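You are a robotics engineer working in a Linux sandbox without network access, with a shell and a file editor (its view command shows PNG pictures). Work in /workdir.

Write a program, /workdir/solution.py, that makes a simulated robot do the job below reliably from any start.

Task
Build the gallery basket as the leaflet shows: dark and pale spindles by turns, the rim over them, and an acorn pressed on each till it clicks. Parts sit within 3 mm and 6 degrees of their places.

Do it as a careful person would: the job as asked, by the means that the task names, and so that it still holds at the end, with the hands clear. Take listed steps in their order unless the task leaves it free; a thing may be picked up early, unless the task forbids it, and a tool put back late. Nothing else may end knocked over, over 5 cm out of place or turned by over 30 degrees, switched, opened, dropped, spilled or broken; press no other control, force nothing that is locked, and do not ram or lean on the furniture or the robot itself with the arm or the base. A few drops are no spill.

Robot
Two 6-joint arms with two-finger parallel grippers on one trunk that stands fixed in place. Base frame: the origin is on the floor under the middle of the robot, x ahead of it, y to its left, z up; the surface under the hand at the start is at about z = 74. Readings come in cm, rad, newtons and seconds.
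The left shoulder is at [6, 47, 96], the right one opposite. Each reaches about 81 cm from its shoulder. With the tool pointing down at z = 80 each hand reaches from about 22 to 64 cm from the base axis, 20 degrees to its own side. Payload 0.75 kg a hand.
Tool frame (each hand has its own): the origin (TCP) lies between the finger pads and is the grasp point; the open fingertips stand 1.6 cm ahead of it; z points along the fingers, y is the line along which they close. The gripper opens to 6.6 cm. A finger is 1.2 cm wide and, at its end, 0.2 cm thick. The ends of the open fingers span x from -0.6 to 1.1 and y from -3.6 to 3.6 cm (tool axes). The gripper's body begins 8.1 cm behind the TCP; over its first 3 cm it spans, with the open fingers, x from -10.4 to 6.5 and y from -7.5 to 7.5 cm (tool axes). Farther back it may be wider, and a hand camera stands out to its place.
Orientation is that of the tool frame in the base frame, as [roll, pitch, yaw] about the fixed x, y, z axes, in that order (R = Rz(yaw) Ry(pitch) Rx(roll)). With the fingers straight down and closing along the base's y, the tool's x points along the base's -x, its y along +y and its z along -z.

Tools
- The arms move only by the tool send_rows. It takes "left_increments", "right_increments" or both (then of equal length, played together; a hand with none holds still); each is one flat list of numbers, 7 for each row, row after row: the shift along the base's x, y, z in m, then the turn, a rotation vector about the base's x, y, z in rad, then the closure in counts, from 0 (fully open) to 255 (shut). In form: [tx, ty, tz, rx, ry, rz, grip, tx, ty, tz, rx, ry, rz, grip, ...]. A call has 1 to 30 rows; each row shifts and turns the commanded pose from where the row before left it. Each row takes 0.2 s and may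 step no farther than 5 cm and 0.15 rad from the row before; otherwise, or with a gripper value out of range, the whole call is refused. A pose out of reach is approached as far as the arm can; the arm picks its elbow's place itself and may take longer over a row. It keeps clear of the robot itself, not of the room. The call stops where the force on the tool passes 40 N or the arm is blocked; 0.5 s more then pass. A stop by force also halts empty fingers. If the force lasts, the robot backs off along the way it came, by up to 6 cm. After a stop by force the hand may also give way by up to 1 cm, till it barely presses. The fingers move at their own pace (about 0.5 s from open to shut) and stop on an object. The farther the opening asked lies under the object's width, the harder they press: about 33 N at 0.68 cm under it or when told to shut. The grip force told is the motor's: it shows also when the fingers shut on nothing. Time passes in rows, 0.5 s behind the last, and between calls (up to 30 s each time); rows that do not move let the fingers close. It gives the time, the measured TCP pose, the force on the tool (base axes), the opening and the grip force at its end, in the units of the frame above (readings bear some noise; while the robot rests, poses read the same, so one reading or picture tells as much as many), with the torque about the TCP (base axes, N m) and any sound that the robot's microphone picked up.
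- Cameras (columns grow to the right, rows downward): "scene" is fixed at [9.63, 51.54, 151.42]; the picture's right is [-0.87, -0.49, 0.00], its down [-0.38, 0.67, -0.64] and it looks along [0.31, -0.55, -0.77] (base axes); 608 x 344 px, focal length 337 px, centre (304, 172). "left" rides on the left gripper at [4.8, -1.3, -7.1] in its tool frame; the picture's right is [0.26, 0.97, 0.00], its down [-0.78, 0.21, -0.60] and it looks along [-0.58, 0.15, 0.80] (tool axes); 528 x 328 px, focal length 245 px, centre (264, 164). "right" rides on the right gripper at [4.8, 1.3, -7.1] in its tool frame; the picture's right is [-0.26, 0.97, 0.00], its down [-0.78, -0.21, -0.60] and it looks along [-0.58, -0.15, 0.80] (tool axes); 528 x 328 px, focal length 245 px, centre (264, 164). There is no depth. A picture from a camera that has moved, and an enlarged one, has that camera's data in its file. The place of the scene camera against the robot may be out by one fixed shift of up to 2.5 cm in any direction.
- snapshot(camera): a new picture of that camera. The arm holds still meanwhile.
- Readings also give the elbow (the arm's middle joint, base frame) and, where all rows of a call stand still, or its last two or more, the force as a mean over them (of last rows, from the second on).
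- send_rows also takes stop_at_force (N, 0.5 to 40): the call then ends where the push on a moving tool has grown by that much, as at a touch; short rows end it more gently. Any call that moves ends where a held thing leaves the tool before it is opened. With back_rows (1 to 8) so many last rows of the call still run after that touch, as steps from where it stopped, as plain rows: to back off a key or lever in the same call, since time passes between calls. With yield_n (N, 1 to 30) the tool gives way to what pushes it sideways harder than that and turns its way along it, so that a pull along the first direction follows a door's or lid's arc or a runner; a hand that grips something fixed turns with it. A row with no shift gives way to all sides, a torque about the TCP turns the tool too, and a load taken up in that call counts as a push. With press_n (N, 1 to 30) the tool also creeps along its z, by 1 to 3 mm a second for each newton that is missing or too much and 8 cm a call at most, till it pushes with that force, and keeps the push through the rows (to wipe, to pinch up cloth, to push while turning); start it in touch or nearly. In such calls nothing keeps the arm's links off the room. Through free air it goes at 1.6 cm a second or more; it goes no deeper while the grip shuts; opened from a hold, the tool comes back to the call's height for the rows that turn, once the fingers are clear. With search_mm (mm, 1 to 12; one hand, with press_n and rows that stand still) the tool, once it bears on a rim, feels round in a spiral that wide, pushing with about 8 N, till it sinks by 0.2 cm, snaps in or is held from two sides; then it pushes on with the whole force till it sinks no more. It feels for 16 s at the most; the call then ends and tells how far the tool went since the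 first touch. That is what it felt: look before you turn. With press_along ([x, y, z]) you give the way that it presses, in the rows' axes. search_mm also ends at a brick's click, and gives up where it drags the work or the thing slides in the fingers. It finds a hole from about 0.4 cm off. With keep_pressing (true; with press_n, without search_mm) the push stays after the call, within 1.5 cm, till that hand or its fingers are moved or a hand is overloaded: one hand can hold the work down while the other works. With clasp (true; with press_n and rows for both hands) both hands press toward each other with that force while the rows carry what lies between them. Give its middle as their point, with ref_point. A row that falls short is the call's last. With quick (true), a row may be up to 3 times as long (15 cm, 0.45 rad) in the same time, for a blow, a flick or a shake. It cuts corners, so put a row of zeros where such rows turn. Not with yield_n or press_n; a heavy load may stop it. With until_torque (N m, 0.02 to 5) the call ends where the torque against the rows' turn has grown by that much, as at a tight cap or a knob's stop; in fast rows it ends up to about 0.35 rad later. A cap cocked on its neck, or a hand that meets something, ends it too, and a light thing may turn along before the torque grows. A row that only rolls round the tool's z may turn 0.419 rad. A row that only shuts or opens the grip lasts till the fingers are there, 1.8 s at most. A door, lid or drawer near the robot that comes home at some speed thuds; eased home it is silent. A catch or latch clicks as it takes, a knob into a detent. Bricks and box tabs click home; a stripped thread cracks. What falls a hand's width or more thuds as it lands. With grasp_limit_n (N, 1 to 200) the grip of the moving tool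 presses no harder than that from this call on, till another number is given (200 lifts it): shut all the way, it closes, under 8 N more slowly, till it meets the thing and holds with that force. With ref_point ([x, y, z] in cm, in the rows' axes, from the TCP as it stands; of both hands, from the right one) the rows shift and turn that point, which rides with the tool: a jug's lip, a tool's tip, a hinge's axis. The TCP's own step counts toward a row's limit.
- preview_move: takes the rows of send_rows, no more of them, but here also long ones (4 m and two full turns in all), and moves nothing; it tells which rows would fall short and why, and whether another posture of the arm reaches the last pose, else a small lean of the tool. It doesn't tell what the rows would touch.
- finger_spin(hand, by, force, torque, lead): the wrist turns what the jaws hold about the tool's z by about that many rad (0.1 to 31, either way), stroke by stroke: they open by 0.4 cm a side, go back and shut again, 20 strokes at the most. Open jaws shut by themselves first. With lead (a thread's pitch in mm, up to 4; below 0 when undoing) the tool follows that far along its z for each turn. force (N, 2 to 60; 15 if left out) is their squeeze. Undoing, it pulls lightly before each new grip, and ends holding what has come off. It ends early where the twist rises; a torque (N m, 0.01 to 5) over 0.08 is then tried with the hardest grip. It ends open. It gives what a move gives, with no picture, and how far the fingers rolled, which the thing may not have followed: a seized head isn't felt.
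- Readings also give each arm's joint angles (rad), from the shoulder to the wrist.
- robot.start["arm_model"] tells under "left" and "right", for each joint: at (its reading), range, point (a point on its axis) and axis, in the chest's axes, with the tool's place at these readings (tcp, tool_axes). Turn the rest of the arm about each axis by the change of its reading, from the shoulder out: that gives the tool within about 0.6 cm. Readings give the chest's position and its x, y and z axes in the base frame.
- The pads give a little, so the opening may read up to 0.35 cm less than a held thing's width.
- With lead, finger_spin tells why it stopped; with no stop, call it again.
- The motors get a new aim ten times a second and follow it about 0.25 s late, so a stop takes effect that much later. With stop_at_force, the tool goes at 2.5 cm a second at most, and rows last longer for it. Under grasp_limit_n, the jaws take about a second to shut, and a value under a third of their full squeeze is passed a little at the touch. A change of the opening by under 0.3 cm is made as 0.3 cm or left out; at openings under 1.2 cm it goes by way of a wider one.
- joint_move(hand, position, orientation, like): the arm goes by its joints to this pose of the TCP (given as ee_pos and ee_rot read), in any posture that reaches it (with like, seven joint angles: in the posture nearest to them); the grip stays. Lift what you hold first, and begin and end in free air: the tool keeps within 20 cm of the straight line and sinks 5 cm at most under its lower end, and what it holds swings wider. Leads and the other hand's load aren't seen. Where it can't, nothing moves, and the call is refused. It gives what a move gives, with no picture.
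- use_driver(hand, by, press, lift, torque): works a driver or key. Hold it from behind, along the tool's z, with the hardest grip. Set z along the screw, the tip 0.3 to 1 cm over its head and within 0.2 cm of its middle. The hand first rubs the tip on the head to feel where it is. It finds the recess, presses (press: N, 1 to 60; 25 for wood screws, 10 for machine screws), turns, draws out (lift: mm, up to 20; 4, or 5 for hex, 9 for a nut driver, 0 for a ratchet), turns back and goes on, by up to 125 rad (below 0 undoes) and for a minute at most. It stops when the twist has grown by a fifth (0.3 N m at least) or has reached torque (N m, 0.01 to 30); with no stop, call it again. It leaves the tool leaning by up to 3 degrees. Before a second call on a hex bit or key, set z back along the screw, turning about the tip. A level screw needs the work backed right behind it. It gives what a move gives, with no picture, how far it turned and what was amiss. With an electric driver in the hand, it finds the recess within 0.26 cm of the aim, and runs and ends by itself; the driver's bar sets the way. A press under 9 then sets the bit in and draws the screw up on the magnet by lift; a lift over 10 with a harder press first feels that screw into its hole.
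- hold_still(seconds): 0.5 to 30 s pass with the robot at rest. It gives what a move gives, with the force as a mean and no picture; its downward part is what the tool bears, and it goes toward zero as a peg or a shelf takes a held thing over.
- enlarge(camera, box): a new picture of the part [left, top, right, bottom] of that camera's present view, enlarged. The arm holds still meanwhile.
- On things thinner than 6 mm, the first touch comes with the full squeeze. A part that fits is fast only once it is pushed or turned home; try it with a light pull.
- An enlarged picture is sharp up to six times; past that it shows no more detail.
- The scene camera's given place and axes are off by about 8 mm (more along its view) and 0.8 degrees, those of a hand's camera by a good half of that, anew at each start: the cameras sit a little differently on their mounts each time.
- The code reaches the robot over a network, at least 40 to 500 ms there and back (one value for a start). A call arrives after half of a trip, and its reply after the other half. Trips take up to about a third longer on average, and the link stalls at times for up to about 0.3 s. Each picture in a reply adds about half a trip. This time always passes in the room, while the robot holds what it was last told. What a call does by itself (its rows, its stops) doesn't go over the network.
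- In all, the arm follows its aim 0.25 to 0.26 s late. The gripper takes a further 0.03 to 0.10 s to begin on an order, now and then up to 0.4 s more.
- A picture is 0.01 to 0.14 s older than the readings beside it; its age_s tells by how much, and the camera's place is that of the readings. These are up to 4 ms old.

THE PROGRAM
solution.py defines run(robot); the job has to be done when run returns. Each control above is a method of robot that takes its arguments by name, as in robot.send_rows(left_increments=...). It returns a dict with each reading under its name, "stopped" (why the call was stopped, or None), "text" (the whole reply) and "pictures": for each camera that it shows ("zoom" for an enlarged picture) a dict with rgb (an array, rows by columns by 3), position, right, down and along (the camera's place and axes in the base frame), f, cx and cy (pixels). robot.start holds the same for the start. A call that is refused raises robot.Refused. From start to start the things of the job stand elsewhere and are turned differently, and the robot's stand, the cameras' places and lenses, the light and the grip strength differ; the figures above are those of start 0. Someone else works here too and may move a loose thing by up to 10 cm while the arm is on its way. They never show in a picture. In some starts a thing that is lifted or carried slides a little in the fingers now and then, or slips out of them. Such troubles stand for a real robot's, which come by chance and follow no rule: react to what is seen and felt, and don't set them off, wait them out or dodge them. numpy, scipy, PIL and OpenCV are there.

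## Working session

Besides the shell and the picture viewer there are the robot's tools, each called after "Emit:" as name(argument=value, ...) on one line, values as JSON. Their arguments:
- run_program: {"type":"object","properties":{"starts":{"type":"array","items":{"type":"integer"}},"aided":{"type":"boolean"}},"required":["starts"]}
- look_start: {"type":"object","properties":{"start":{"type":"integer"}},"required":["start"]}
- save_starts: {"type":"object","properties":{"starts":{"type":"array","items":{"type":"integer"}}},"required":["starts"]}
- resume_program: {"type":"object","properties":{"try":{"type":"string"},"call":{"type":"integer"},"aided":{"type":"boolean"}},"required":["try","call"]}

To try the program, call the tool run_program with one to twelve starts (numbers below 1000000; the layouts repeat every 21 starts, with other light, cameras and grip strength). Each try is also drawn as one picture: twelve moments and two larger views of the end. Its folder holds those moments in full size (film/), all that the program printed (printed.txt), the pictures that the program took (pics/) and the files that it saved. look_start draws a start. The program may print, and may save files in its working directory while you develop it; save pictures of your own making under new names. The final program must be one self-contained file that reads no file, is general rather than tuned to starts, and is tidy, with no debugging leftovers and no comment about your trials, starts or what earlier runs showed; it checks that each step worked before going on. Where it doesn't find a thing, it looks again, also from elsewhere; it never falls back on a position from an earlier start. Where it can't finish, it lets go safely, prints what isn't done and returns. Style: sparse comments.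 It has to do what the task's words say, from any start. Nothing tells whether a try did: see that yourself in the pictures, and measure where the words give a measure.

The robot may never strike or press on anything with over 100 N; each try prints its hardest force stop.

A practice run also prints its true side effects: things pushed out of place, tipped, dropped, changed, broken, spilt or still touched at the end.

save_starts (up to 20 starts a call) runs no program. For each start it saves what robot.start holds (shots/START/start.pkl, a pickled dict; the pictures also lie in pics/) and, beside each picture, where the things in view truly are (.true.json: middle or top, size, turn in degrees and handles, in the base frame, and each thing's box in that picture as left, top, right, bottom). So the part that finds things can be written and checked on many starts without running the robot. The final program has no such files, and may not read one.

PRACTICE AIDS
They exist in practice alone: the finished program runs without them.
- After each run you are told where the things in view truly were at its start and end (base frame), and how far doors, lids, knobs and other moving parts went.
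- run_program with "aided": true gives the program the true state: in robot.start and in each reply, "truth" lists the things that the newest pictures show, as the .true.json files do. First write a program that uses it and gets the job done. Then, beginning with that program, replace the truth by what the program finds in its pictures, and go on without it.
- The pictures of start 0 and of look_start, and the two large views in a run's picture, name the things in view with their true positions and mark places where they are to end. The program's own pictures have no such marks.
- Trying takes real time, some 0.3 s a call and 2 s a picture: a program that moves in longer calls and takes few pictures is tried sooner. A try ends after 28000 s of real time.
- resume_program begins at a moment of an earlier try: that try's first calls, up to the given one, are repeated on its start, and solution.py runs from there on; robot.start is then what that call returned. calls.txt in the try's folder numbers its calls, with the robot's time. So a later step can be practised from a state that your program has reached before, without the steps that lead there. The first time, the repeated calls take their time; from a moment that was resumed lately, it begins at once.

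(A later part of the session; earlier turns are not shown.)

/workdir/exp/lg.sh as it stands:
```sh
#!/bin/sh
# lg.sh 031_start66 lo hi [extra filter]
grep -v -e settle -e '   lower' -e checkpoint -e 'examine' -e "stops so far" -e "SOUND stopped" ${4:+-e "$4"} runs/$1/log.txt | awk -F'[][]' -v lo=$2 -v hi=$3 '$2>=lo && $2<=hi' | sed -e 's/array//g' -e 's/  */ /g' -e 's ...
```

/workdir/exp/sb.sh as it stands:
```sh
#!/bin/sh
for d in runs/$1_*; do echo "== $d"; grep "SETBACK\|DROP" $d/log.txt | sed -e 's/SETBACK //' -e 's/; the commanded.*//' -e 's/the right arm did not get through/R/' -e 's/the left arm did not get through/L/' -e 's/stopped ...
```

Emit:
run_program(starts=[102,103,104,105,106,107,108,109,110,111,112,113])

```text
start 102: the program ran to its end; ended at 1354 s after 1013 calls; force stops 0; side effects: none; picture: runs/035_start102/film.png
truly, at the start (base frame, cm): basket dish middle [43.5, -3.6, 74.9], turned -88.0 degrees; walnut spindle middle [63.1, -19.3, 79.6], turned 73.0 degrees; maple spindle middle [55.1, 26.4, 79.6], turned 74.0 degrees; walnut spindle middle [61.6, -24.1, 79.6], turned 73.0 degrees; maple spindle middle [53.7, 21.6, 79.6], turned 74.0 degrees; walnut spindle middle [60.1, -28.8, 79.6], turned 73.0 degrees; maple spindle middle [52.3, 16.8, 79.6], turned 74.0 degrees; walnut spindle middle [58.6, -33.6, 79.6], turned 73.0 degrees; maple spindle middle [50.9, 12.0, 79.6], turned 74.0 degrees; basket rim middle [34.7, 23.2, 74.6], turned 88.0 degrees; acorn finial middle [32.9, -24.7, 74.9], turned 18.0 degrees; acorn finial middle [50.2, -18.8, 74.9], turned 101.0 degrees; acorn finial middle [32.0, -18.3, 74.9], turned -16.0 degrees; acorn finial middle [41.0, -24.8, 74.9], turned 39.0 degrees;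 acorn finial middle [29.6, 4.8, 74.9], turned 60.0 degrees; acorn finial middle [26.7, -43.0, 74.9], turned 85.0 degrees
truly, at the end (base frame, cm): basket dish middle [34.4, -0.9, 74.9], turned -87.0 degrees; walnut spindle middle [39.6, 4.9, 79.5], turned 107.0 degrees; maple spindle middle [34.0, 6.9, 79.4], turned 36.0 degrees; walnut spindle middle [28.6, 4.3, 79.4], turned 121.0 degrees; maple spindle middle [26.6, -1.3, 79.5], turned 30.0 degrees; walnut spindle middle [40.2, -6.1, 79.4], turned 105.0 degrees; maple spindle middle [42.2, -0.5, 79.4], turned 57.0 degrees; walnut spindle middle [29.2, -6.7, 79.4], turned 114.0 degrees; basket rim middle [34.4, -0.9, 82.6], turned 93.0 degrees; acorn finial middle [34.9, -8.7, 84.4], turned -34.0 degrees; acorn finial middle [26.7, -1.3, 84.4], turned -160.0 degrees; acorn finial middle [42.2, -0.5, 84.4], turned 83.0 degrees; acorn finial middle [40.2, -6.1, 84.4], turned 89.0 degrees; acorn finial middle [28.6, 4.3, 84.4], turned 35.0 degrees; acorn finial middle [29.2, -6.7, 84.4], turned -27.0 degrees; acorn finial middle [34.0, 6.9, 84.4], turned -96.0 degrees
seated [4, 4, 1, 8] unclicked 0 setbacks 0

start 103: the program ran to its end; ended at 1677 s after 1093 calls; force stops 0; side effects: none; picture: runs/035_start103/film.png
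truly, at the start (base frame, cm): basket dish middle [52.5, 16.4, 74.9], turned 176.0 degrees; walnut spindle middle [59.5, 1.4, 79.6], turned 95.0 degrees; maple spindle middle [54.5, 48.0, 79.6], turned 86.0 degrees; walnut spindle middle [60.0, -3.6, 79.6], turned 95.0 degrees; maple spindle middle [54.1, 43.0, 79.6], turned 86.0 degrees; walnut spindle middle [60.4, -8.6, 79.6], turned 95.0 degrees; maple spindle middle [53.8, 38.0, 79.6], turned 86.0 degrees; walnut spindle middle [60.9, -13.6, 79.6], turned 95.0 degrees; maple spindle middle [53.5, 33.0, 79.6], turned 86.0 degrees; basket rim middle [34.6, 43.4, 74.6], turned 163.0 degrees; acorn finial middle [38.0, -6.0, 74.9], turned 60.0 degrees; acorn finial middle [49.3, -19.7, 74.9], turned -177.0 degrees; acorn finial middle [36.3, 3.0, 74.9], turned 10.0 degrees; acorn finial middle [48.3, -4.0, 74.9], turned -61.0 degrees; acorn finial middle [36.4, 12.1, 74.9], turned 4.0 degrees; acorn finial middle [30.3, 8.0, 74.9], turned -32.0 degrees
truly, at the end (base frame, cm): basket dish middle [37.1, -1.1, 74.9], turned 162.0 degrees; walnut spindle middle [40.6, -8.0, 79.4], turned 76.0 degrees; walnut spindle middle [44.0, 2.5, 79.4], turned 108.0 degrees; maple spindle middle [39.4, 6.3, 79.4], turned 37.0 degrees; walnut spindle middle [33.5, 5.8, 79.4], turned 117.0 degrees; maple spindle middle [34.7, -8.5, 79.4], turned 39.0 degrees; maple spindle middle [44.5, -3.5, 79.5], turned 50.0 degrees; basket rim middle [37.1, -1.1, 82.6], turned 72.0 degrees; acorn finial middle [39.4, 6.3, 84.4], turned -94.0 degrees; acorn finial middle [40.6, -8.0, 84.4], turned 117.0 degrees; acorn finial middle [44.0, 2.5, 84.4], turned -94.0 degrees; acorn finial middle [30.2, -4.7, 84.4], turned 17.0 degrees;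 acorn finial middle [29.6, 1.3, 84.4], turned -115.0 degrees; acorn finial middle [33.5, 5.8, 84.4], turned -76.0 degrees; acorn finial middle [34.7, -8.5, 84.4], turned -20.0 degrees; acorn finial middle [44.5, -3.5, 84.4], turned 10.0 degrees
seated [4, 4, 1, 8] unclicked 0 setbacks 1

start 104: the program ran to its end; ended at 1427 s after 1079 calls; force stops 0; side effects: none; picture: runs/035_start104/film.png
truly, at the start (base frame, cm): basket dish middle [51.9, 5.9, 74.9], turned 165.0 degrees; walnut spindle middle [57.4, -10.1, 79.6], turned 103.0 degrees; maple spindle middle [57.5, 36.0, 79.6], turned 72.0 degrees; walnut spindle middle [58.6, -15.0, 79.6], turned 103.0 degrees; maple spindle middle [55.9, 31.2, 79.6], turned 72.0 degrees; walnut spindle middle [59.7, -19.8, 79.6], turned 103.0 degrees; maple spindle middle [54.4, 26.5, 79.6], turned 72.0 degrees; walnut spindle middle [60.8, -24.7, 79.6], turned 103.0 degrees; maple spindle middle [52.8, 21.7, 79.6], turned 72.0 degrees; basket rim middle [38.0, 36.1, 74.6], turned -171.0 degrees; acorn finial middle [31.4, 14.9, 74.9], turned 73.0 degrees; acorn finial middle [30.6, -15.4, 74.9], turned -66.0 degrees; acorn finial middle [44.5, -20.7, 74.9], turned -63.0 degrees; acorn finial middle [37.7, -27.9, 74.9], turned 175.0 degrees; acorn finial middle [32.6, 5.2, 74.9], turned 7.0 degrees; acorn finial middle [39.9, -19.3, 74.9], turned 105.0 degrees
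truly, at the end (base frame, cm): basket dish middle [36.8, -1.2, 74.9], turned 158.0 degrees; walnut spindle middle [44.0, 1.8, 79.5], turned 116.0 degrees; maple spindle middle [29.6, 1.8, 79.4], turned 18.0 degrees; walnut spindle middle [33.8, 6.0, 79.4], turned 147.0 degrees; maple spindle middle [39.8, 6.0, 79.5], turned 44.0 degrees; walnut spindle middle [39.8, -8.4, 79.4], turned 124.0 degrees; maple spindle middle [33.8, -8.4, 79.4], turned 35.0 degrees; maple spindle middle [44.0, -4.1, 79.4], turned 45.0 degrees; basket rim middle [36.8, -1.2, 82.6], turned 112.0 degrees; acorn finial middle [29.6, 1.8, 84.4], turned -97.0 degrees; acorn finial middle [39.8, -8.4, 84.4], turned 116.0 degrees; acorn finial middle [33.8, -8.4, 84.4], turned -39.0 degrees; acorn finial middle [29.6, -4.2, 84.4], turned 39.0 degrees; acorn finial middle [33.8, 6.0, 84.4], turned -29.0 degrees; acorn finial middle [44.0, -4.1, 84.4], turned 10.0 degrees; acorn finial middle [39.8, 6.0, 84.4], turned -39.0 degrees
seated [4, 4, 1, 8] unclicked 0 setbacks 1

start 105: the program ran to its end; ended at 1443 s after 1036 calls; force stops 0; side effects: none; picture: runs/035_start105/film.png
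truly, at the start (base frame, cm): basket dish middle [45.2, -5.1, 74.9], turned -89.0 degrees; walnut spindle middle [59.2, -23.4, 79.6], turned 91.0 degrees; maple spindle middle [54.5, 33.0, 79.6], turned 85.0 degrees; walnut spindle middle [59.3, -28.4, 79.6], turned 91.0 degrees; maple spindle middle [54.1, 28.0, 79.6], turned 85.0 degrees; walnut spindle middle [59.4, -33.4, 79.6], turned 91.0 degrees; maple spindle middle [53.6, 23.0, 79.6], turned 85.0 degrees; walnut spindle middle [59.5, -38.4, 79.6], turned 91.0 degrees; maple spindle middle [53.2, 18.1, 79.6], turned 85.0 degrees; basket rim middle [37.6, 24.1, 74.6], turned 108.0 degrees; acorn finial middle [48.9, -34.6, 74.9], turned 158.0 degrees; acorn finial middle [41.2, -25.6, 74.9], turned -33.0 degrees; acorn finial middle [38.7, -33.4, 74.9], turned -76.0 degrees; acorn finial middle [29.6, -2.3, 74.9], turned 57.0 degrees; acorn finial middle [41.9, -38.7, 74.9], turned -132.0 degrees; acorn finial middle [51.5, -29.6, 74.9], turned 178.0 degrees
truly, at the end (base frame, cm): basket dish middle [36.6, -0.4, 74.9], turned -86.0 degrees; walnut spindle middle [41.7, 5.5, 79.4], turned 124.0 degrees; maple spindle middle [36.0, 7.4, 79.4], turned 46.0 degrees; walnut spindle middle [30.7, 4.7, 79.5], turned 138.0 degrees; maple spindle middle [28.8, -0.9, 79.5], turned 39.0 degrees; walnut spindle middle [42.4, -5.6, 79.4], turned 123.0 degrees; maple spindle middle [44.3, 0.1, 79.4], turned 49.0 degrees; maple spindle middle [37.1, -8.2, 79.4], turned 43.0 degrees; basket rim middle [36.6, -0.4, 82.6], turned 49.0 degrees; acorn finial middle [36.0, 7.4, 84.4], turned 108.0 degrees; acorn finial middle [31.4, -6.3, 84.4], turned -28.0 degrees; acorn finial middle [28.8, -0.9, 84.4], turned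 120.0 degrees; acorn finial middle [30.7, 4.7, 84.4], turned -76.0 degrees; acorn finial middle [44.3, 0.1, 84.4], turned 8.0 degrees; acorn finial middle [42.4, -5.6, 84.4], turned 94.0 degrees; acorn finial middle [37.1, -8.2, 84.4], turned -95.0 degrees
seated [4, 4, 1, 8] unclicked 0 setbacks 0

start 106: the program ran to its end; ended at 1805 s after 1050 calls; force stops 0; side effects: none; picture: runs/035_start106/film.png
truly, at the start (base frame, cm): basket dish middle [45.0, 18.4, 74.9], turned -179.0 degrees; walnut spindle middle [52.8, 1.1, 79.6], turned 98.0 degrees; maple spindle middle [61.3, 39.6, 79.6], turned 88.0 degrees; walnut spindle middle [53.5, -3.9, 79.6], turned 98.0 degrees; maple spindle middle [61.2, 34.6, 79.6], turned 88.0 degrees; walnut spindle middle [54.2, -8.8, 79.6], turned 98.0 degrees; maple spindle middle [61.1, 29.6, 79.6], turned 88.0 degrees; walnut spindle middle [55.0, -13.8, 79.6], turned 98.0 degrees; maple spindle middle [60.9, 24.6, 79.6], turned 88.0 degrees; basket rim middle [40.9, 45.0, 74.6], turned 179.0 degrees; acorn finial middle [61.3, -7.9, 74.9], turned 63.0 degrees; acorn finial middle [38.5, -10.7, 74.9], turned 124.0 degrees; acorn finial middle [67.2, -21.9, 74.9], turned 145.0 degrees; acorn finial middle [37.5, 4.9, 74.9], turned 61.0 degrees; acorn finial middle [31.4, -23.5, 74.9], turned 58.0 degrees; acorn finial middle [45.2, -12.7, 74.9], turned -127.0 degrees
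truly, at the end (base frame, cm): basket dish middle [36.6, -0.7, 74.9], turned 170.0 degrees; maple spindle middle [37.9, 7.0, 79.5], turned 53.0 degrees; walnut spindle middle [42.9, 3.8, 79.5], turned 108.0 degrees; maple spindle middle [44.2, -2.0, 79.4], turned 58.0 degrees; walnut spindle middle [30.2, -5.2, 79.4], turned 135.0 degrees; maple spindle middle [35.2, -8.4, 79.4], turned 56.0 degrees; basket rim middle [36.5, -0.7, 82.6], turned 125.0 degrees; acorn finial middle [44.2, -2.0, 84.4], turned 7.0 degrees; acorn finial middle [35.2, -8.4, 84.4], turned 6.0 degrees; acorn finial middle [42.9, 3.8, 84.4], turned -130.0 degrees; acorn finial middle [37.9, 7.0, 84.4], turned 129.0 degrees; acorn finial middle [30.2, -5.2, 84.4], turned 103.0 degrees; acorn finial middle [41.0, -7.1, 84.4], turned -30.0 degrees; acorn finial middle [28.9, 0.7, 84.4], turned 148.0 degrees; acorn finial middle [32.1, 5.7, 84.4], turned 11.0 degrees; mill spring middle [40.0, -49.5, 74.9], turned -90.0 degrees
seated [4, 4, 1, 8] unclicked 0 setbacks 1

start 107: the program ran to its end; ended at 1842 s after 1338 calls; force stops 0; side effects: none; picture: runs/035_start107/film.png
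truly, at the start (base frame, cm): basket dish middle [49.6, -3.7, 74.9], turned -91.0 degrees; walnut spindle middle [56.1, -19.0, 79.6], turned 94.0 degrees; maple spindle middle [60.6, 29.7, 79.6], turned 71.0 degrees; walnut spindle middle [56.5, -24.0, 79.6], turned 94.0 degrees; maple spindle middle [59.0, 25.0, 79.6], turned 71.0 degrees; walnut spindle middle [56.9, -28.9, 79.6], turned 94.0 degrees; maple spindle middle [57.3, 20.3, 79.6], turned 71.0 degrees; walnut spindle middle [57.3, -33.9, 79.6], turned 94.0 degrees; maple spindle middle [55.7, 15.6, 79.6], turned 71.0 degrees; basket rim middle [36.8, 20.2, 74.6], turned -178.0 degrees; acorn finial middle [62.6, -3.3, 74.9], turned -76.0 degrees; acorn finial middle [29.6, -13.3, 74.9], turned 46.0 degrees; acorn finial middle [48.5, -29.8, 74.9], turned -84.0 degrees; acorn finial middle [31.4, -2.0, 74.9], turned -139.0 degrees; acorn finial middle [62.9, -8.2, 74.9], turned 124.0 degrees; acorn finial middle [42.4, -16.1, 74.9], turned 51.0 degrees
truly, at the end (base frame, cm): basket dish middle [37.3, -0.6, 74.9], turned -93.0 degrees; walnut spindle middle [43.1, 4.5, 79.5], turned 114.0 degrees; maple spindle middle [37.7, 7.2, 79.4], turned 25.0 degrees; maple spindle middle [45.1, -1.1, 79.4], turned 44.0 degrees; maple spindle middle [36.8, -8.4, 79.4], turned 41.0 degrees; basket rim middle [37.3, -0.6, 82.6], turned 177.0 degrees; acorn finial middle [37.7, 7.2, 84.4], turned 52.0 degrees; acorn finial middle [43.1, 4.5, 84.4], turned -124.0 degrees; acorn finial middle [45.1, -1.1, 84.4], turned 35.0 degrees; drive disc middle [43.0, -61.5, 74.4], turned -90.0 degrees; mill spring middle [40.0, -69.5, 74.9], turned -90.0 degrees; mill head middle [54.0, -64.5, 76.0], turned -90.0 degrees
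seated [4, 4, 1, 8] unclicked 0 setbacks 2

start 108: the program ran to its end; ended at 1740 s after 1127 calls; force stops 0; side effects: none; picture: runs/035_start108/film.png
truly, at the start (base frame, cm): basket dish middle [42.8, 7.5, 74.9], turned -8.0 degrees; walnut spindle middle [53.8, -14.7, 79.6], turned 93.0 degrees; maple spindle middle [53.5, 38.2, 79.6], turned 118.0 degrees; walnut spindle middle [54.1, -19.6, 79.6], turned 93.0 degrees; maple spindle middle [55.9, 33.8, 79.6], turned 118.0 degrees; walnut spindle middle [54.3, -24.6, 79.6], turned 93.0 degrees; maple spindle middle [58.3, 29.4, 79.6], turned 118.0 degrees; walnut spindle middle [54.6, -29.6, 79.6], turned 93.0 degrees; maple spindle middle [60.7, 25.0, 79.6], turned 118.0 degrees; basket rim middle [36.5, 35.4, 74.6], turned -71.0 degrees; acorn finial middle [35.7, -10.3, 74.9], turned -147.0 degrees; acorn finial middle [59.5, 11.5, 74.9], turned 114.0 degrees; acorn finial middle [57.7, -1.4, 74.9], turned -146.0 degrees; acorn finial middle [44.1, -17.8, 74.9], turned 175.0 degrees; acorn finial middle [36.4, -19.7, 74.9], turned -175.0 degrees; acorn finial middle [37.5, -36.8, 74.9], turned -167.0 degrees
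truly, at the end (base frame, cm): basket dish middle [36.2, -1.1, 74.9], turned -17.0 degrees; maple spindle middle [38.4, 6.3, 79.4], turned 80.0 degrees; maple spindle middle [33.8, -8.6, 79.4], turned 80.0 degrees; walnut spindle middle [29.2, -4.8, 79.4], turned 137.0 degrees; basket rim middle [36.1, -1.1, 82.6], turned -107.0 degrees; acorn finial middle [28.7, 1.2, 84.4], turned 145.0 degrees; acorn finial middle [38.4, 6.3, 84.4], turned -17.0 degrees; acorn finial middle [33.8, -8.6, 84.4], turned -94.0 degrees; acorn finial middle [43.6, -3.4, 84.4], turned -39.0 degrees; acorn finial middle [29.2, -4.8, 84.4], turned 130.0 degrees; acorn finial middle [32.5, 5.8, 84.4], turned -8.0 degrees; acorn finial middle [43.0, 2.5, 84.4], turned -57.0 degrees; acorn finial middle [39.8, -8.0, 84.4], turned 34.0 degrees; drive disc middle [43.0, -51.5, 74.4], turned -90.0 degrees; mill spring middle [40.0, -59.5, 74.9], turned -90.0 degrees; mill head middle [54.0, -54.5, 76.0], turned -90.0 degrees
seated [4, 4, 1, 8] unclicked 0 setbacks 3

start 109: the program ran to its end; ended at 1480 s after 1022 calls; force stops 0; side effects: none; picture: runs/035_start109/film.png
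truly, at the start (base frame, cm): basket dish middle [49.0, 6.5, 74.9], turned -90.0 degrees; walnut spindle middle [60.7, -7.1, 79.6], turned 87.0 degrees; maple spindle middle [57.1, 35.9, 79.6], turned 114.0 degrees; walnut spindle middle [60.4, -12.1, 79.6], turned 87.0 degrees; maple spindle middle [59.1, 31.3, 79.6], turned 114.0 degrees; walnut spindle middle [60.2, -17.1, 79.6], turned 87.0 degrees; maple spindle middle [61.1, 26.7, 79.6], turned 114.0 degrees; walnut spindle middle [59.9, -22.1, 79.6], turned 87.0 degrees; maple spindle middle [63.1, 22.1, 79.6], turned 114.0 degrees; basket rim middle [41.3, 33.4, 74.6], turned 106.0 degrees; acorn finial middle [73.0, -24.0, 74.9], turned -78.0 degrees; acorn finial middle [64.2, 8.9, 74.9], turned 175.0 degrees; acorn finial middle [32.1, 14.6, 74.9], turned -136.0 degrees; acorn finial middle [45.2, 18.8, 74.9], turned 145.0 degrees; acorn finial middle [27.2, 14.5, 74.9], turned -171.0 degrees; acorn finial middle [35.5, -1.7, 74.9], turned -21.0 degrees
truly, at the end (base frame, cm): basket dish middle [37.2, -0.4, 74.9], turned -90.0 degrees; walnut spindle middle [42.7, 5.1, 79.4], turned 117.0 degrees; maple spindle middle [29.4, -0.4, 79.4], turned 70.0 degrees; walnut spindle middle [42.7, -5.9, 79.4], turned 105.0 degrees; maple spindle middle [45.0, -0.4, 79.4], turned 89.0 degrees; walnut spindle middle [31.7, -5.9, 79.4], turned 129.0 degrees; maple spindle middle [37.2, -8.2, 79.4], turned 75.0 degrees; basket rim middle [37.2, -0.4, 82.6], turned 90.0 degrees; acorn finial middle [42.7, -5.9, 84.4], turned 42.0 degrees; acorn finial middle [31.7, 5.1, 84.4], turned -93.0 degrees; acorn finial middle [37.2, 7.4, 84.4], turned -138.0 degrees; acorn finial middle [42.7, 5.1, 84.4], turned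 -68.0 degrees; acorn finial middle [45.0, -0.4, 84.4], turned 106.0 degrees; acorn finial middle [31.7, -5.9, 84.4], turned 105.0 degrees; acorn finial middle [29.4, -0.4, 84.4], turned 115.0 degrees; acorn finial middle [37.2, -8.2, 84.4], turned 49.0 degrees
seated [4, 4, 1, 8] unclicked 0 setbacks 0

start 110: the program ran to its end; ended at 1722 s after 1015 calls; force stops 0; side effects: none; picture: runs/035_start110/film.png
truly, at the start (base frame, cm): basket dish middle [43.1, 17.3, 74.9], turned -89.0 degrees; walnut spindle middle [48.9, -4.8, 79.6], turned 88.0 degrees; maple spindle middle [49.8, 47.4, 79.6], turned 78.0 degrees; walnut spindle middle [48.8, -9.8, 79.6], turned 88.0 degrees; maple spindle middle [48.8, 42.5, 79.6], turned 78.0 degrees; walnut spindle middle [48.6, -14.8, 79.6], turned 88.0 degrees; maple spindle middle [47.7, 37.6, 79.6], turned 78.0 degrees; walnut spindle middle [48.4, -19.8, 79.6], turned 88.0 degrees; maple spindle middle [46.7, 32.7, 79.6], turned 78.0 degrees; basket rim middle [28.8, 38.9, 74.6], turned 170.0 degrees; acorn finial middle [54.5, 0.6, 74.9], turned 37.0 degrees; acorn finial middle [59.1, -5.7, 74.9], turned -33.0 degrees; acorn finial middle [37.8, -9.0, 74.9], turned -7.0 degrees; acorn finial middle [65.6, -18.0, 74.9], turned -59.0 degrees; acorn finial middle [49.8, 1.7, 74.9], turned 100.0 degrees; acorn finial middle [28.3, -1.0, 74.9], turned 16.0 degrees
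truly, at the end (base frame, cm): basket dish middle [33.4, -1.5, 74.9], turned -102.0 degrees; walnut spindle middle [39.9, 2.7, 79.4], turned 98.0 degrees; maple spindle middle [35.0, 6.1, 79.4], turned 23.0 degrees; walnut spindle middle [29.2, 5.1, 79.4], turned 115.0 degrees; maple spindle middle [25.7, 0.2, 79.4], turned 14.0 degrees; walnut spindle middle [37.6, -8.1, 79.4], turned 106.0 degrees; maple spindle middle [41.0, -3.2, 79.5], turned 34.0 degrees; walnut spindle middle [26.8, -5.7, 79.4], turned 126.0 degrees; maple spindle middle [31.7, -9.1, 79.5], turned 38.0 degrees; basket rim middle [33.4, -1.5, 82.6], turned 168.0 degrees; acorn finial middle [39.9, 2.7, 84.4], turned 39.0 degrees; acorn finial middle [37.6, -8.1, 84.4], turned -138.0 degrees; acorn finial middle [41.0, -3.2, 84.4], turned 10.0 degrees; acorn finial middle [26.8, -5.7, 84.4], turned -69.0 degrees; acorn finial middle [35.0, 6.1, 84.4], turned 17.0 degrees; acorn finial middle [29.2, 5.1, 84.4], turned -106.0 degrees
seated [4, 4, 1, 8] unclicked 0 setbacks 1

start 111: the program ran to its end; ended at 1496 s after 1026 calls; force stops 0; side effects: none; picture: runs/035_start111/film.png
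truly, at the start (base frame, cm): basket dish middle [37.7, 12.3, 74.9], turned 177.0 degrees; walnut spindle middle [51.8, -5.7, 79.6], turned 90.0 degrees; maple spindle middle [54.0, 37.5, 79.6], turned 93.0 degrees; walnut spindle middle [51.8, -10.7, 79.6], turned 90.0 degrees; maple spindle middle [54.3, 32.5, 79.6], turned 93.0 degrees; walnut spindle middle [51.9, -15.7, 79.6], turned 90.0 degrees; maple spindle middle [54.5, 27.5, 79.6], turned 93.0 degrees; walnut spindle middle [51.9, -20.7, 79.6], turned 90.0 degrees; maple spindle middle [54.8, 22.5, 79.6], turned 93.0 degrees; basket rim middle [36.9, 35.0, 74.6], turned 75.0 degrees; acorn finial middle [56.5, 9.3, 74.9], turned -81.0 degrees; acorn finial middle [59.0, 0.2, 74.9], turned 10.0 degrees; acorn finial middle [35.6, -8.9, 74.9], turned 162.0 degrees; acorn finial middle [31.0, -19.9, 74.9], turned -75.0 degrees; acorn finial middle [27.8, -33.9, 74.9], turned 139.0 degrees; acorn finial middle [42.9, -8.5, 74.9], turned 52.0 degrees
truly, at the end (base frame, cm): basket dish middle [33.3, -0.7, 74.9], turned 174.0 degrees; walnut spindle middle [39.4, 4.2, 79.5], turned 113.0 degrees; maple spindle middle [34.1, 7.1, 79.4], turned 44.0 degrees; walnut spindle middle [38.2, -6.8, 79.5], turned 102.0 degrees; maple spindle middle [41.1, -1.5, 79.4], turned 53.0 degrees; walnut spindle middle [27.3, -5.6, 79.5], turned 126.0 degrees; maple spindle middle [32.5, -8.5, 79.4], turned 57.0 degrees; basket rim middle [33.3, -0.7, 82.6], turned 39.0 degrees; acorn finial middle [34.1, 7.1, 84.4], turned -48.0 degrees; acorn finial middle [41.1, -1.5, 84.4], turned -7.0 degrees; acorn finial middle [28.4, 5.3, 84.4], turned 23.0 degrees; acorn finial middle [32.5, -8.5, 84.4], turned -54.0 degrees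; acorn finial middle [38.2, -6.8, 84.4], turned 70.0 degrees; acorn finial middle [39.3, 4.2, 84.4], turned 6.0 degrees; acorn finial middle [27.3, -5.6, 84.4], turned 141.0 degrees; acorn finial middle [25.6, 0.1, 84.4], turned -56.0 degrees
seated [4, 4, 1, 8] unclicked 0 setbacks 0

start 112: the program ran to its end; ended at 1702 s after 1083 calls; force stops 0; side effects: none; picture: runs/035_start112/film.png
truly, at the start (base frame, cm): basket dish middle [41.8, 7.4, 74.9], turned -96.0 degrees; walnut spindle middle [56.8, -1.1, 79.6], turned 90.0 degrees; maple spindle middle [55.0, 37.7, 79.6], turned 87.0 degrees; walnut spindle middle [56.7, -6.1, 79.6], turned 90.0 degrees; maple spindle middle [54.8, 32.7, 79.6], turned 87.0 degrees; walnut spindle middle [56.7, -11.1, 79.6], turned 90.0 degrees; maple spindle middle [54.5, 27.7, 79.6], turned 87.0 degrees; walnut spindle middle [56.6, -16.1, 79.6], turned 90.0 degrees; maple spindle middle [54.2, 22.7, 79.6], turned 87.0 degrees; basket rim middle [30.0, 34.8, 74.6], turned 58.0 degrees; acorn finial middle [41.4, -29.2, 74.9], turned -58.0 degrees; acorn finial middle [46.9, -13.6, 74.9], turned -163.0 degrees; acorn finial middle [49.9, -23.0, 74.9], turned 37.0 degrees; acorn finial middle [34.6, -7.2, 74.9], turned 82.0 degrees; acorn finial middle [26.9, -12.8, 74.9], turned -172.0 degrees; acorn finial middle [29.1, -6.0, 74.9], turned 37.0 degrees
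truly, at the end (base frame, cm): basket dish middle [35.8, -1.3, 74.9], turned -113.0 degrees; walnut spindle middle [43.1, 1.6, 79.5], turned 135.0 degrees; maple spindle middle [28.7, 1.7, 79.4], turned 38.0 degrees; walnut spindle middle [32.9, 5.9, 79.4], turned 105.0 degrees; maple spindle middle [38.9, 5.8, 79.4], turned 47.0 degrees; walnut spindle middle [38.7, -8.6, 79.4], turned 94.0 degrees; maple spindle middle [32.7, -8.5, 79.4], turned 42.0 degrees; walnut spindle middle [28.6, -4.2, 79.4], turned 118.0 degrees; maple spindle middle [43.0, -4.4, 79.4], turned 62.0 degrees; basket rim middle [35.8, -1.3, 82.6], turned -23.0 degrees; acorn finial middle [32.7, -8.5, 84.4], turned 100.0 degrees; acorn finial middle [43.1, 1.6, 84.4], turned -6.0 degrees; acorn finial middle [43.0, -4.4, 84.4], turned 14.0 degrees; acorn finial middle [32.9, 5.9, 84.4], turned -124.0 degrees; acorn finial middle [38.7, -8.6, 84.4], turned -32.0 degrees; acorn finial middle [28.7, 1.7, 84.4], turned -175.0 degrees
seated [4, 4, 1, 8] unclicked 0 setbacks 1

start 113: the program ran to its end; ended at 1794 s after 1093 calls; force stops 0; side effects: none; picture: runs/035_start113/film.png
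truly, at the start (base frame, cm): basket dish middle [37.0, 12.1, 74.9], turned 2.0 degrees; walnut spindle middle [58.4, 1.0, 79.6], turned 91.0 degrees; maple spindle middle [56.9, 43.3, 79.6], turned 79.0 degrees; walnut spindle middle [58.4, -4.0, 79.6], turned 91.0 degrees; maple spindle middle [55.9, 38.4, 79.6], turned 79.0 degrees; walnut spindle middle [58.5, -9.0, 79.6], turned 91.0 degrees; maple spindle middle [55.0, 33.5, 79.6], turned 79.0 degrees; walnut spindle middle [58.6, -14.0, 79.6], turned 91.0 degrees; maple spindle middle [54.0, 28.6, 79.6], turned 79.0 degrees; basket rim middle [36.9, 39.2, 74.6], turned -82.0 degrees; acorn finial middle [50.5, 8.2, 74.9], turned 114.0 degrees; acorn finial middle [43.9, -17.9, 74.9], turned 90.0 degrees; acorn finial middle [37.1, -1.2, 74.9], turned 24.0 degrees; acorn finial middle [51.9, -15.2, 74.9], turned 146.0 degrees; acorn finial middle [41.3, -11.9, 74.9], turned -71.0 degrees; acorn finial middle [47.1, -9.7, 74.9], turned 74.0 degrees
truly, at the end (base frame, cm): basket dish middle [36.1, -1.0, 74.9], turned 8.0 degrees; walnut spindle middle [42.3, -5.7, 79.4], turned 81.0 degrees; maple spindle middle [35.0, 6.7, 79.4], turned 25.0 degrees; walnut spindle middle [40.8, 5.2, 79.5], turned 107.0 degrees; walnut spindle middle [29.9, 3.7, 79.4], turned 130.0 degrees; maple spindle middle [43.8, 0.0, 79.4], turned 36.0 degrees; walnut spindle middle [31.4, -7.2, 79.5], turned 120.0 degrees; maple spindle middle [37.1, -8.8, 79.4], turned 42.0 degrees; basket rim middle [36.1, -1.0, 82.6], turned -82.0 degrees; acorn finial middle [29.9, 3.7, 84.4], turned -107.0 degrees; acorn finial middle [42.3, -5.7, 84.4], turned 81.0 degrees; acorn finial middle [35.0, 6.7, 84.4], turned -99.0 degrees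; acorn finial middle [40.8, 5.2, 84.4], turned 148.0 degrees; acorn finial middle [28.4, -2.1, 84.4], turned 61.0 degrees; acorn finial middle [43.8, 0.0, 84.4], turned 4.0 degrees; acorn finial middle [31.4, -7.2, 84.4], turned -47.0 degrees
seated [4, 4, 1, 8] unclicked 0 setbacks 0
```

```bash
cd /workdir && cp -r src tmp/src_035 && exp/sb.sh 035; python3 exp/tops.py 035 | head -8; grep -n "log(" src/*.py | cut -c1-170
```

```text
== runs/035_start102
== runs/035_start103
[761] the acorn part is not where it was
== runs/035_start104
[624] the acorn part is not where it was
== runs/035_start105
== runs/035_start106
[66] the acorn part is not where it was
== runs/035_start107
[68] the acorn part is not where it was
[219] the acorn part cannot be taken where it lies
== runs/035_start108
[568] the acorn part is not where it was
[603] the acorn part cannot be taken where it lies
== runs/035_start109
== runs/035_start110
[320] the dark part is not where it was
== runs/035_start111
== runs/035_start112
[653] the acorn part is not where it was
== runs/035_start113
lean 0.0 click/slid/stuck [5, 0, 0]
lean 0.1 click/slid/stuck [1, 0, 0]
[((8, True), 56), ((12, False), 3), ((12, True), 28), ((16, False), 2), ((16, True), 5), ((20, False), 1)]
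[(12, np.float64(0.69), 15, '05'), (20, np.float64(0.56), 16, '05'), (12, np.float64(0.78), 14, '12'), (12, np.float64(0.59), 15, '12'), (16, np.float64(0.57), 17, '13'), (16, np.float64(0.51), 18, '13')]
src/20_vision.py:30:    return np.log(rgb + 4.0) @ np.array([[1, 0, 1 / 3], [-1, 1, 1 / 3], [0, -1, 1 / 3]])
src/20_vision.py:342:        log('rack', kind, votes[:, best], rows[best][[0, 3], :2].ravel())
src/30_arm.py:182:            log('    settle', -shift, turn)
src/30_arm.py:198:            log('   lower', off, 'lag %.2f' % lag, 'F', self.force)
src/30_arm.py:215:            log('  push', force, self.tip() - start, self.force, self.opening)
src/40_hands.py:114:        log('  refit', part.kind, between(part.T, fit.T), 'share %.2f n %d' % (fit.share, fit.count))
src/40_hands.py:136:        log('  examine', np.array([fit.share for fit in fits]))
src/40_hands.py:190:        log('plan', part.kind, part.T[:3, 3], part.T[:3, 2], 'cost %.2f' % best[0], best[1] and (best[1][0].side, (part.T @ best[1][1])[:3, 2], best[1
src/40_hands.py:218:        log('  at grip', between(at(0), arm.tool()))
src/40_hands.py:227:            log('  gripped', arm.opening)
src/40_hands.py:252:        log('sweep', len(options))
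src/40_hands.py:255:            log('  sweep', arm.side, T[:3, 2], way, arm.comfort(T))
src/40_hands.py:281:        log('  in hand', between(arm.hold, inv(arm.tool()) @ fit.T), 'shares', np.array([fit.share for fit in fits]), fit.count)
src/40_hands.py:336:            log('  hover', apply(arm.tool(), foot) - goal[:3, 3] - UP * mouth)
src/40_hands.py:340:                log('   lower', apply(arm.tool(), foot) - apply(inside, foot), 'wiggled')
src/40_hands.py:343:                log('  entered', attempt)
src/40_hands.py:345:            log('  missed')
src/50_job.py:84:        log('begin', 'dish', self.dish.T[:3, 3], 'rim', self.rim.T[:3, 3], 'site', self.site, 'acorns', np.array([p.T[:2, 3] for p in self.all_of('acorn'
src/50_job.py:97:        log('search', kind, np.array([np.r_[T[:3, 3], T[:3, 2]] for T in poses]).round(1).tolist(), len(found))
src/50_job.py:107:            log('found', part.kind, between(part.T, fit.T), fit.share, fit.count)
src/50_job.py:246:        log('tow', arm.side, 'floor', floor + DISH_FLOOR, first[:3, 2], last[:3, 2])
src/50_job.py:257:        log('towed', self.dish.T[:3, 3], self.site)
src/50_job.py:304:        log('  basket', between(guess, fit.T), 'share %.2f n %d doubt %.3f' % (fit.share, fit.count, fit.doubt_at(point)))
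src/50_job.py:354:            log('  unclicked at', held[:3, 3], held[:3, 2])
src/50_job.py:382:        log('  on top', arm.side, T[:3, 2], arm.tip() - apply(T, TIP))
src/50_job.py:397:        log('  seated', left)
src/50_job.py:401:            log('  rim at', between(np.eye(4), held))
src/50_job.py:409:        log('  check', part.kind, between(part.T, fit.T), 'share %.2f n %d' % (fit.share, fit.count))
src/50_job.py:486:        log('SETBACK', trouble)
```

View /workdir/runs/035_start107/film.png

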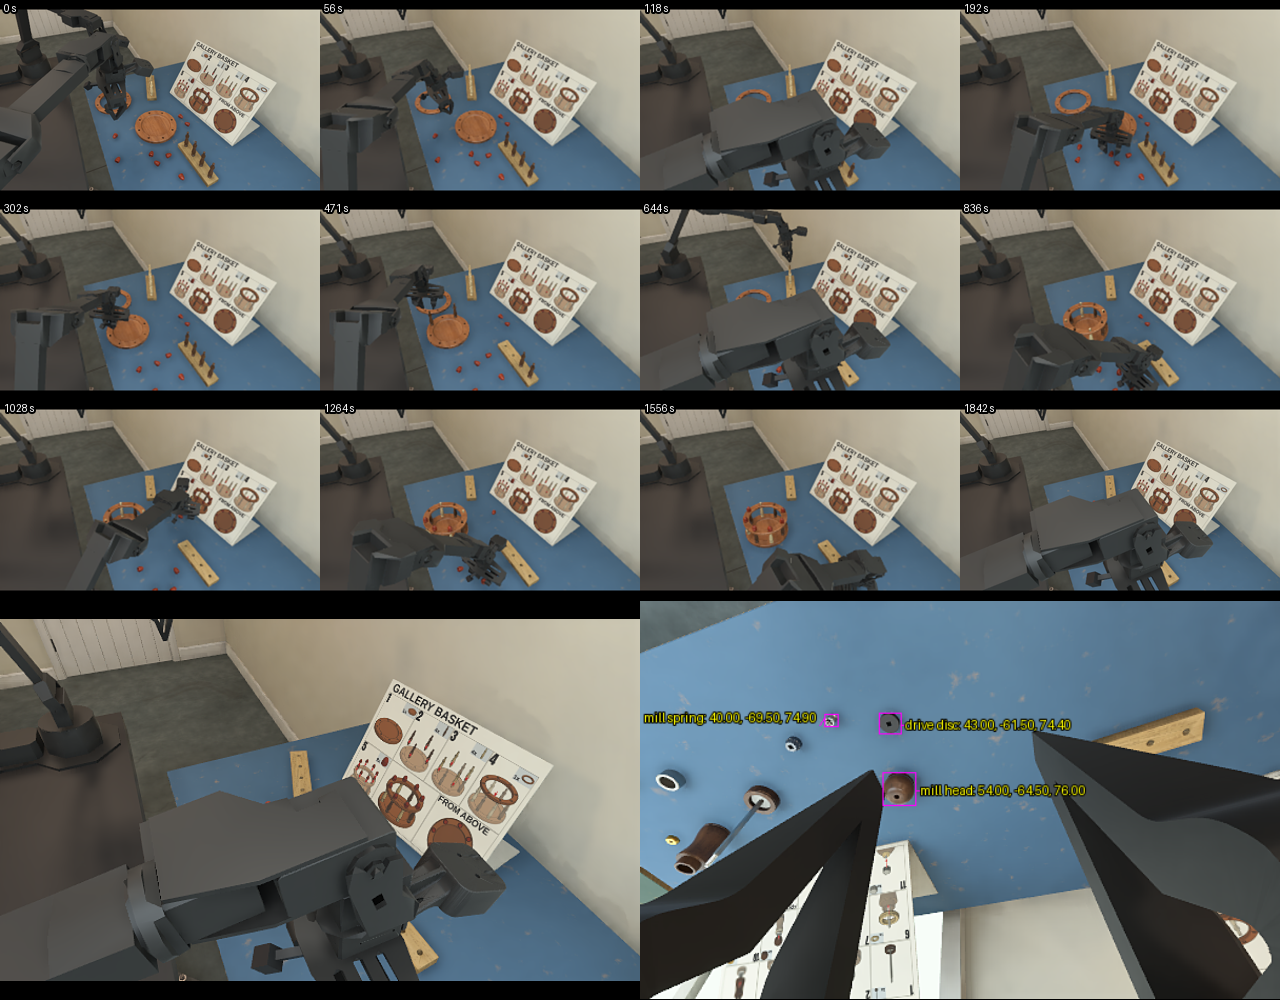

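```bash
cd /workdir && exp/lg.sh 035_start110 310 380 | grep -v "settle\|lower" | cut -c1-220 | head -40; echo; exp/lg.sh 035_start107 60 260 | grep  "plan\|SETB\|sweep\|search\|tow" | cut -c1-220 | head -40; echo; exp/lg.sh 035_start108 560 700 | grep  "plan\|SETB\|sweep\|search\|tow" | cut -c1-220 | head -40
```

```text
[310] entered 0
[311] seated -0.10391371085147227
[315] check dark [-0.15 -0.21 -0.03 -0.01 0. 0. ] share 0.70 n 114
[315] plan dark [ 48.5 -20. 74.9] [0. 0. 1.] cost 0.01 ('right', ([ 0., 0., -1.]), ([26.92, -5.74, 74.82]))
[320] refit dark [ 0.37 -0.71 0. -0.01 -0.01 0. ] share 0.22 n 32
[320] SETBACK the dark part is not where it was
[351] search dark [[48.0, -20.5, 74.9, 0.0, 0.0, 1.0]] 1
[351] plan dark [ 48. -20.5 74.9] [0. 0. 1.] cost 0.00 ('right', ([ 0., 0., -1.]), ([26.92, -5.74, 74.82]))
[354] refit dark [-0.21 -0.07 -0.01 -0. 0. -0. ] share 0.72 n 122
[357] refit dark [ 0.04 0.01 0.01 0. 0. -0. ] share 0.77 n 138
[360] at grip [ 0.14 -0.05 0.1 0. -0. -0. ]
[361] gripped 0.64
[366] basket [-0.02 -0.03 0.05 0. 0. -0.01] share 0.87 n 186 doubt 0.031
[367] in hand [-0.04 0. 0.04 0. -0.01 0. ] shares [0.78] 167
[369] hover [-0.11 -0.02 0.35]
[372] entered 0
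[373] seated 0.058891379722908255
[377] check dark [-0.1 -0.16 -0.02 -0. 0. 0. ] share 0.50 n 82
[377] plan pale [47.34 32.84 74.9 ] [0. 0. 1.] cost 0.14 ('left', ([ 0.28, -0.1 , -0.96]), ([31.64, -9.17, 74.73]))

[64] plan acorn [32.26 -0.84 74.96] [-0.74 -0.67 -0. ] cost 4.00 None
[64] plan acorn [32.26 -0.84 74.96] [-0.74 -0.67 -0. ] cost 0.07 ('left', ([ 0., 0., -1.]), ([35.11, 20.8 , 74.94]))
[68] SETBACK the acorn part is not where it was
[99] search acorn [[63.2, -7.6, 74.0, 0.0, 0.0, 1.0], [42.4, -15.6, 74.0, 0.0, 0.0, 1.0], [62.4, -2.0, 74.0, 0.0, 0.0, 1.0], [48.8, -28.8, 74.0, 0.0, 0.0, 1.0], [42.4, -2
[101] plan acorn [ 41.76 -16.53 74.92] [0.61 0.79 0.01] cost 4.00 None
[101] plan acorn [ 41.76 -16.53 74.92] [0.61 0.79 0.01] cost 0.02 ('right', ([ 0. , 0.01, -1. ]), ([ 36.94, -30.56, 74.94]))
[124] plan acorn [ 28.91 -13.8 74.96] [0.69 0.72 0. ] cost 4.00 None
[124] plan acorn [ 28.91 -13.8 74.96] [0.69 0.72 0. ] cost 0.01 ('right', ([ 0., -0., -1.]), ([ 35.11, -20.8 , 74.94]))
[146] plan acorn [32.2 -6.95 74.94] [-0.54 -0.84 0.02] cost 4.00 None
[146] plan acorn [32.2 -6.95 74.94] [-0.54 -0.84 0.02] cost 0.13 ('right', ([-0.01, -0.02, -1. ]), ([ 42.84, -38.28, 74.94]))
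[179] tow right floor 0.9390205059876593 [ 0.13 0.15 -0.98] [ 0.1 0.17 -0.98]
[216] towed [37.51 -0.89 74. ] [37.5 -1. 74. ]
[219] plan acorn [62.28 -1.54 74.92] [ 0.22 -0.98 0.02] cost 4.00 None
[219] plan acorn [62.28 -1.54 74.92] [ 0.22 -0.98 0.02] cost 4.00 None
[219] sweep 0
[219] plan acorn [62.28 -1.54 74.92] [ 0.22 -0.98 0.02] cost inf None
[219] SETBACK the acorn part cannot be taken where it lies
[220] plan acorn [62.28 -1.54 74.92] [ 0.22 -0.98 0.02] cost inf None
[220] plan dark [ 55.87 -18.09 74.9 ] [0. 0. 1.] cost 0.20 ('right', ([ 0.26, 0.15, -0.96]), ([42.7 , 4.87, 74.7 ]))
[253] plan acorn [62.28 -1.54 74.92] [ 0.22 -0.98 0.02] cost inf None
[253] plan dark [ 56.41 -23.06 74.9 ] [0. 0. 1.] cost 0.05 ('right', ([ 0.17, 0.1 , -0.98]), ([31.75, 4.3 , 74.67]))

[565] plan acorn [60.71 10.06 74.91] [-0.4 0.92 0. ] cost 1.03 ('left', ([ 0.29, -0.66, -0.7 ]), ([40., 26., 74.]))
[568] SETBACK the acorn part is not where it was
[600] search acorn [[54.8, 3.2, 74.0, 0.0, 0.0, 1.0], [42.0, -28.0, 74.0, 0.0, 0.0, 1.0], [46.0, -34.0, 74.0, 0.0, 0.0, 1.0], [48.0, -27.6, 74.0, 0.0, 0.0, 1.0], [36.0, -
[603] plan acorn [55.68 2.47 74.89] [-0.8 0.6 -0.02] cost 4.00 None
[603] plan acorn [55.68 2.47 74.89] [-0.8 0.6 -0.02] cost 4.00 None
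[603] plan acorn [55.68 2.47 74.89] [-0.8 0.6 -0.02] cost inf None
[603] SETBACK the acorn part cannot be taken where it lies
[607] plan acorn [ 38.78 -36.65 75.06] [-0.98 -0.2 0.01] cost 4.00 None
[607] plan acorn [ 38.78 -36.65 75.06] [-0.98 -0.2 0.01] cost 0.10 ('right', ([-0.01, 0. , -1. ]), ([ 35.21, -35.1 , 74.94]))
[631] plan acorn [ 36.02 -26.05 74.22] [-0.01 0. 1. ] cost 0.25 ('right', ([-0.07, -0.07, -1. ]), ([34.31, -8.54, 83.24]))
[667] plan acorn [ 48.2 -27.87 74.22] [0.01 0.01 1. ] cost 0.26 ('right', ([ 0.07, 0.04, -1. ]), ([29.77, -4.72, 83.33]))
```

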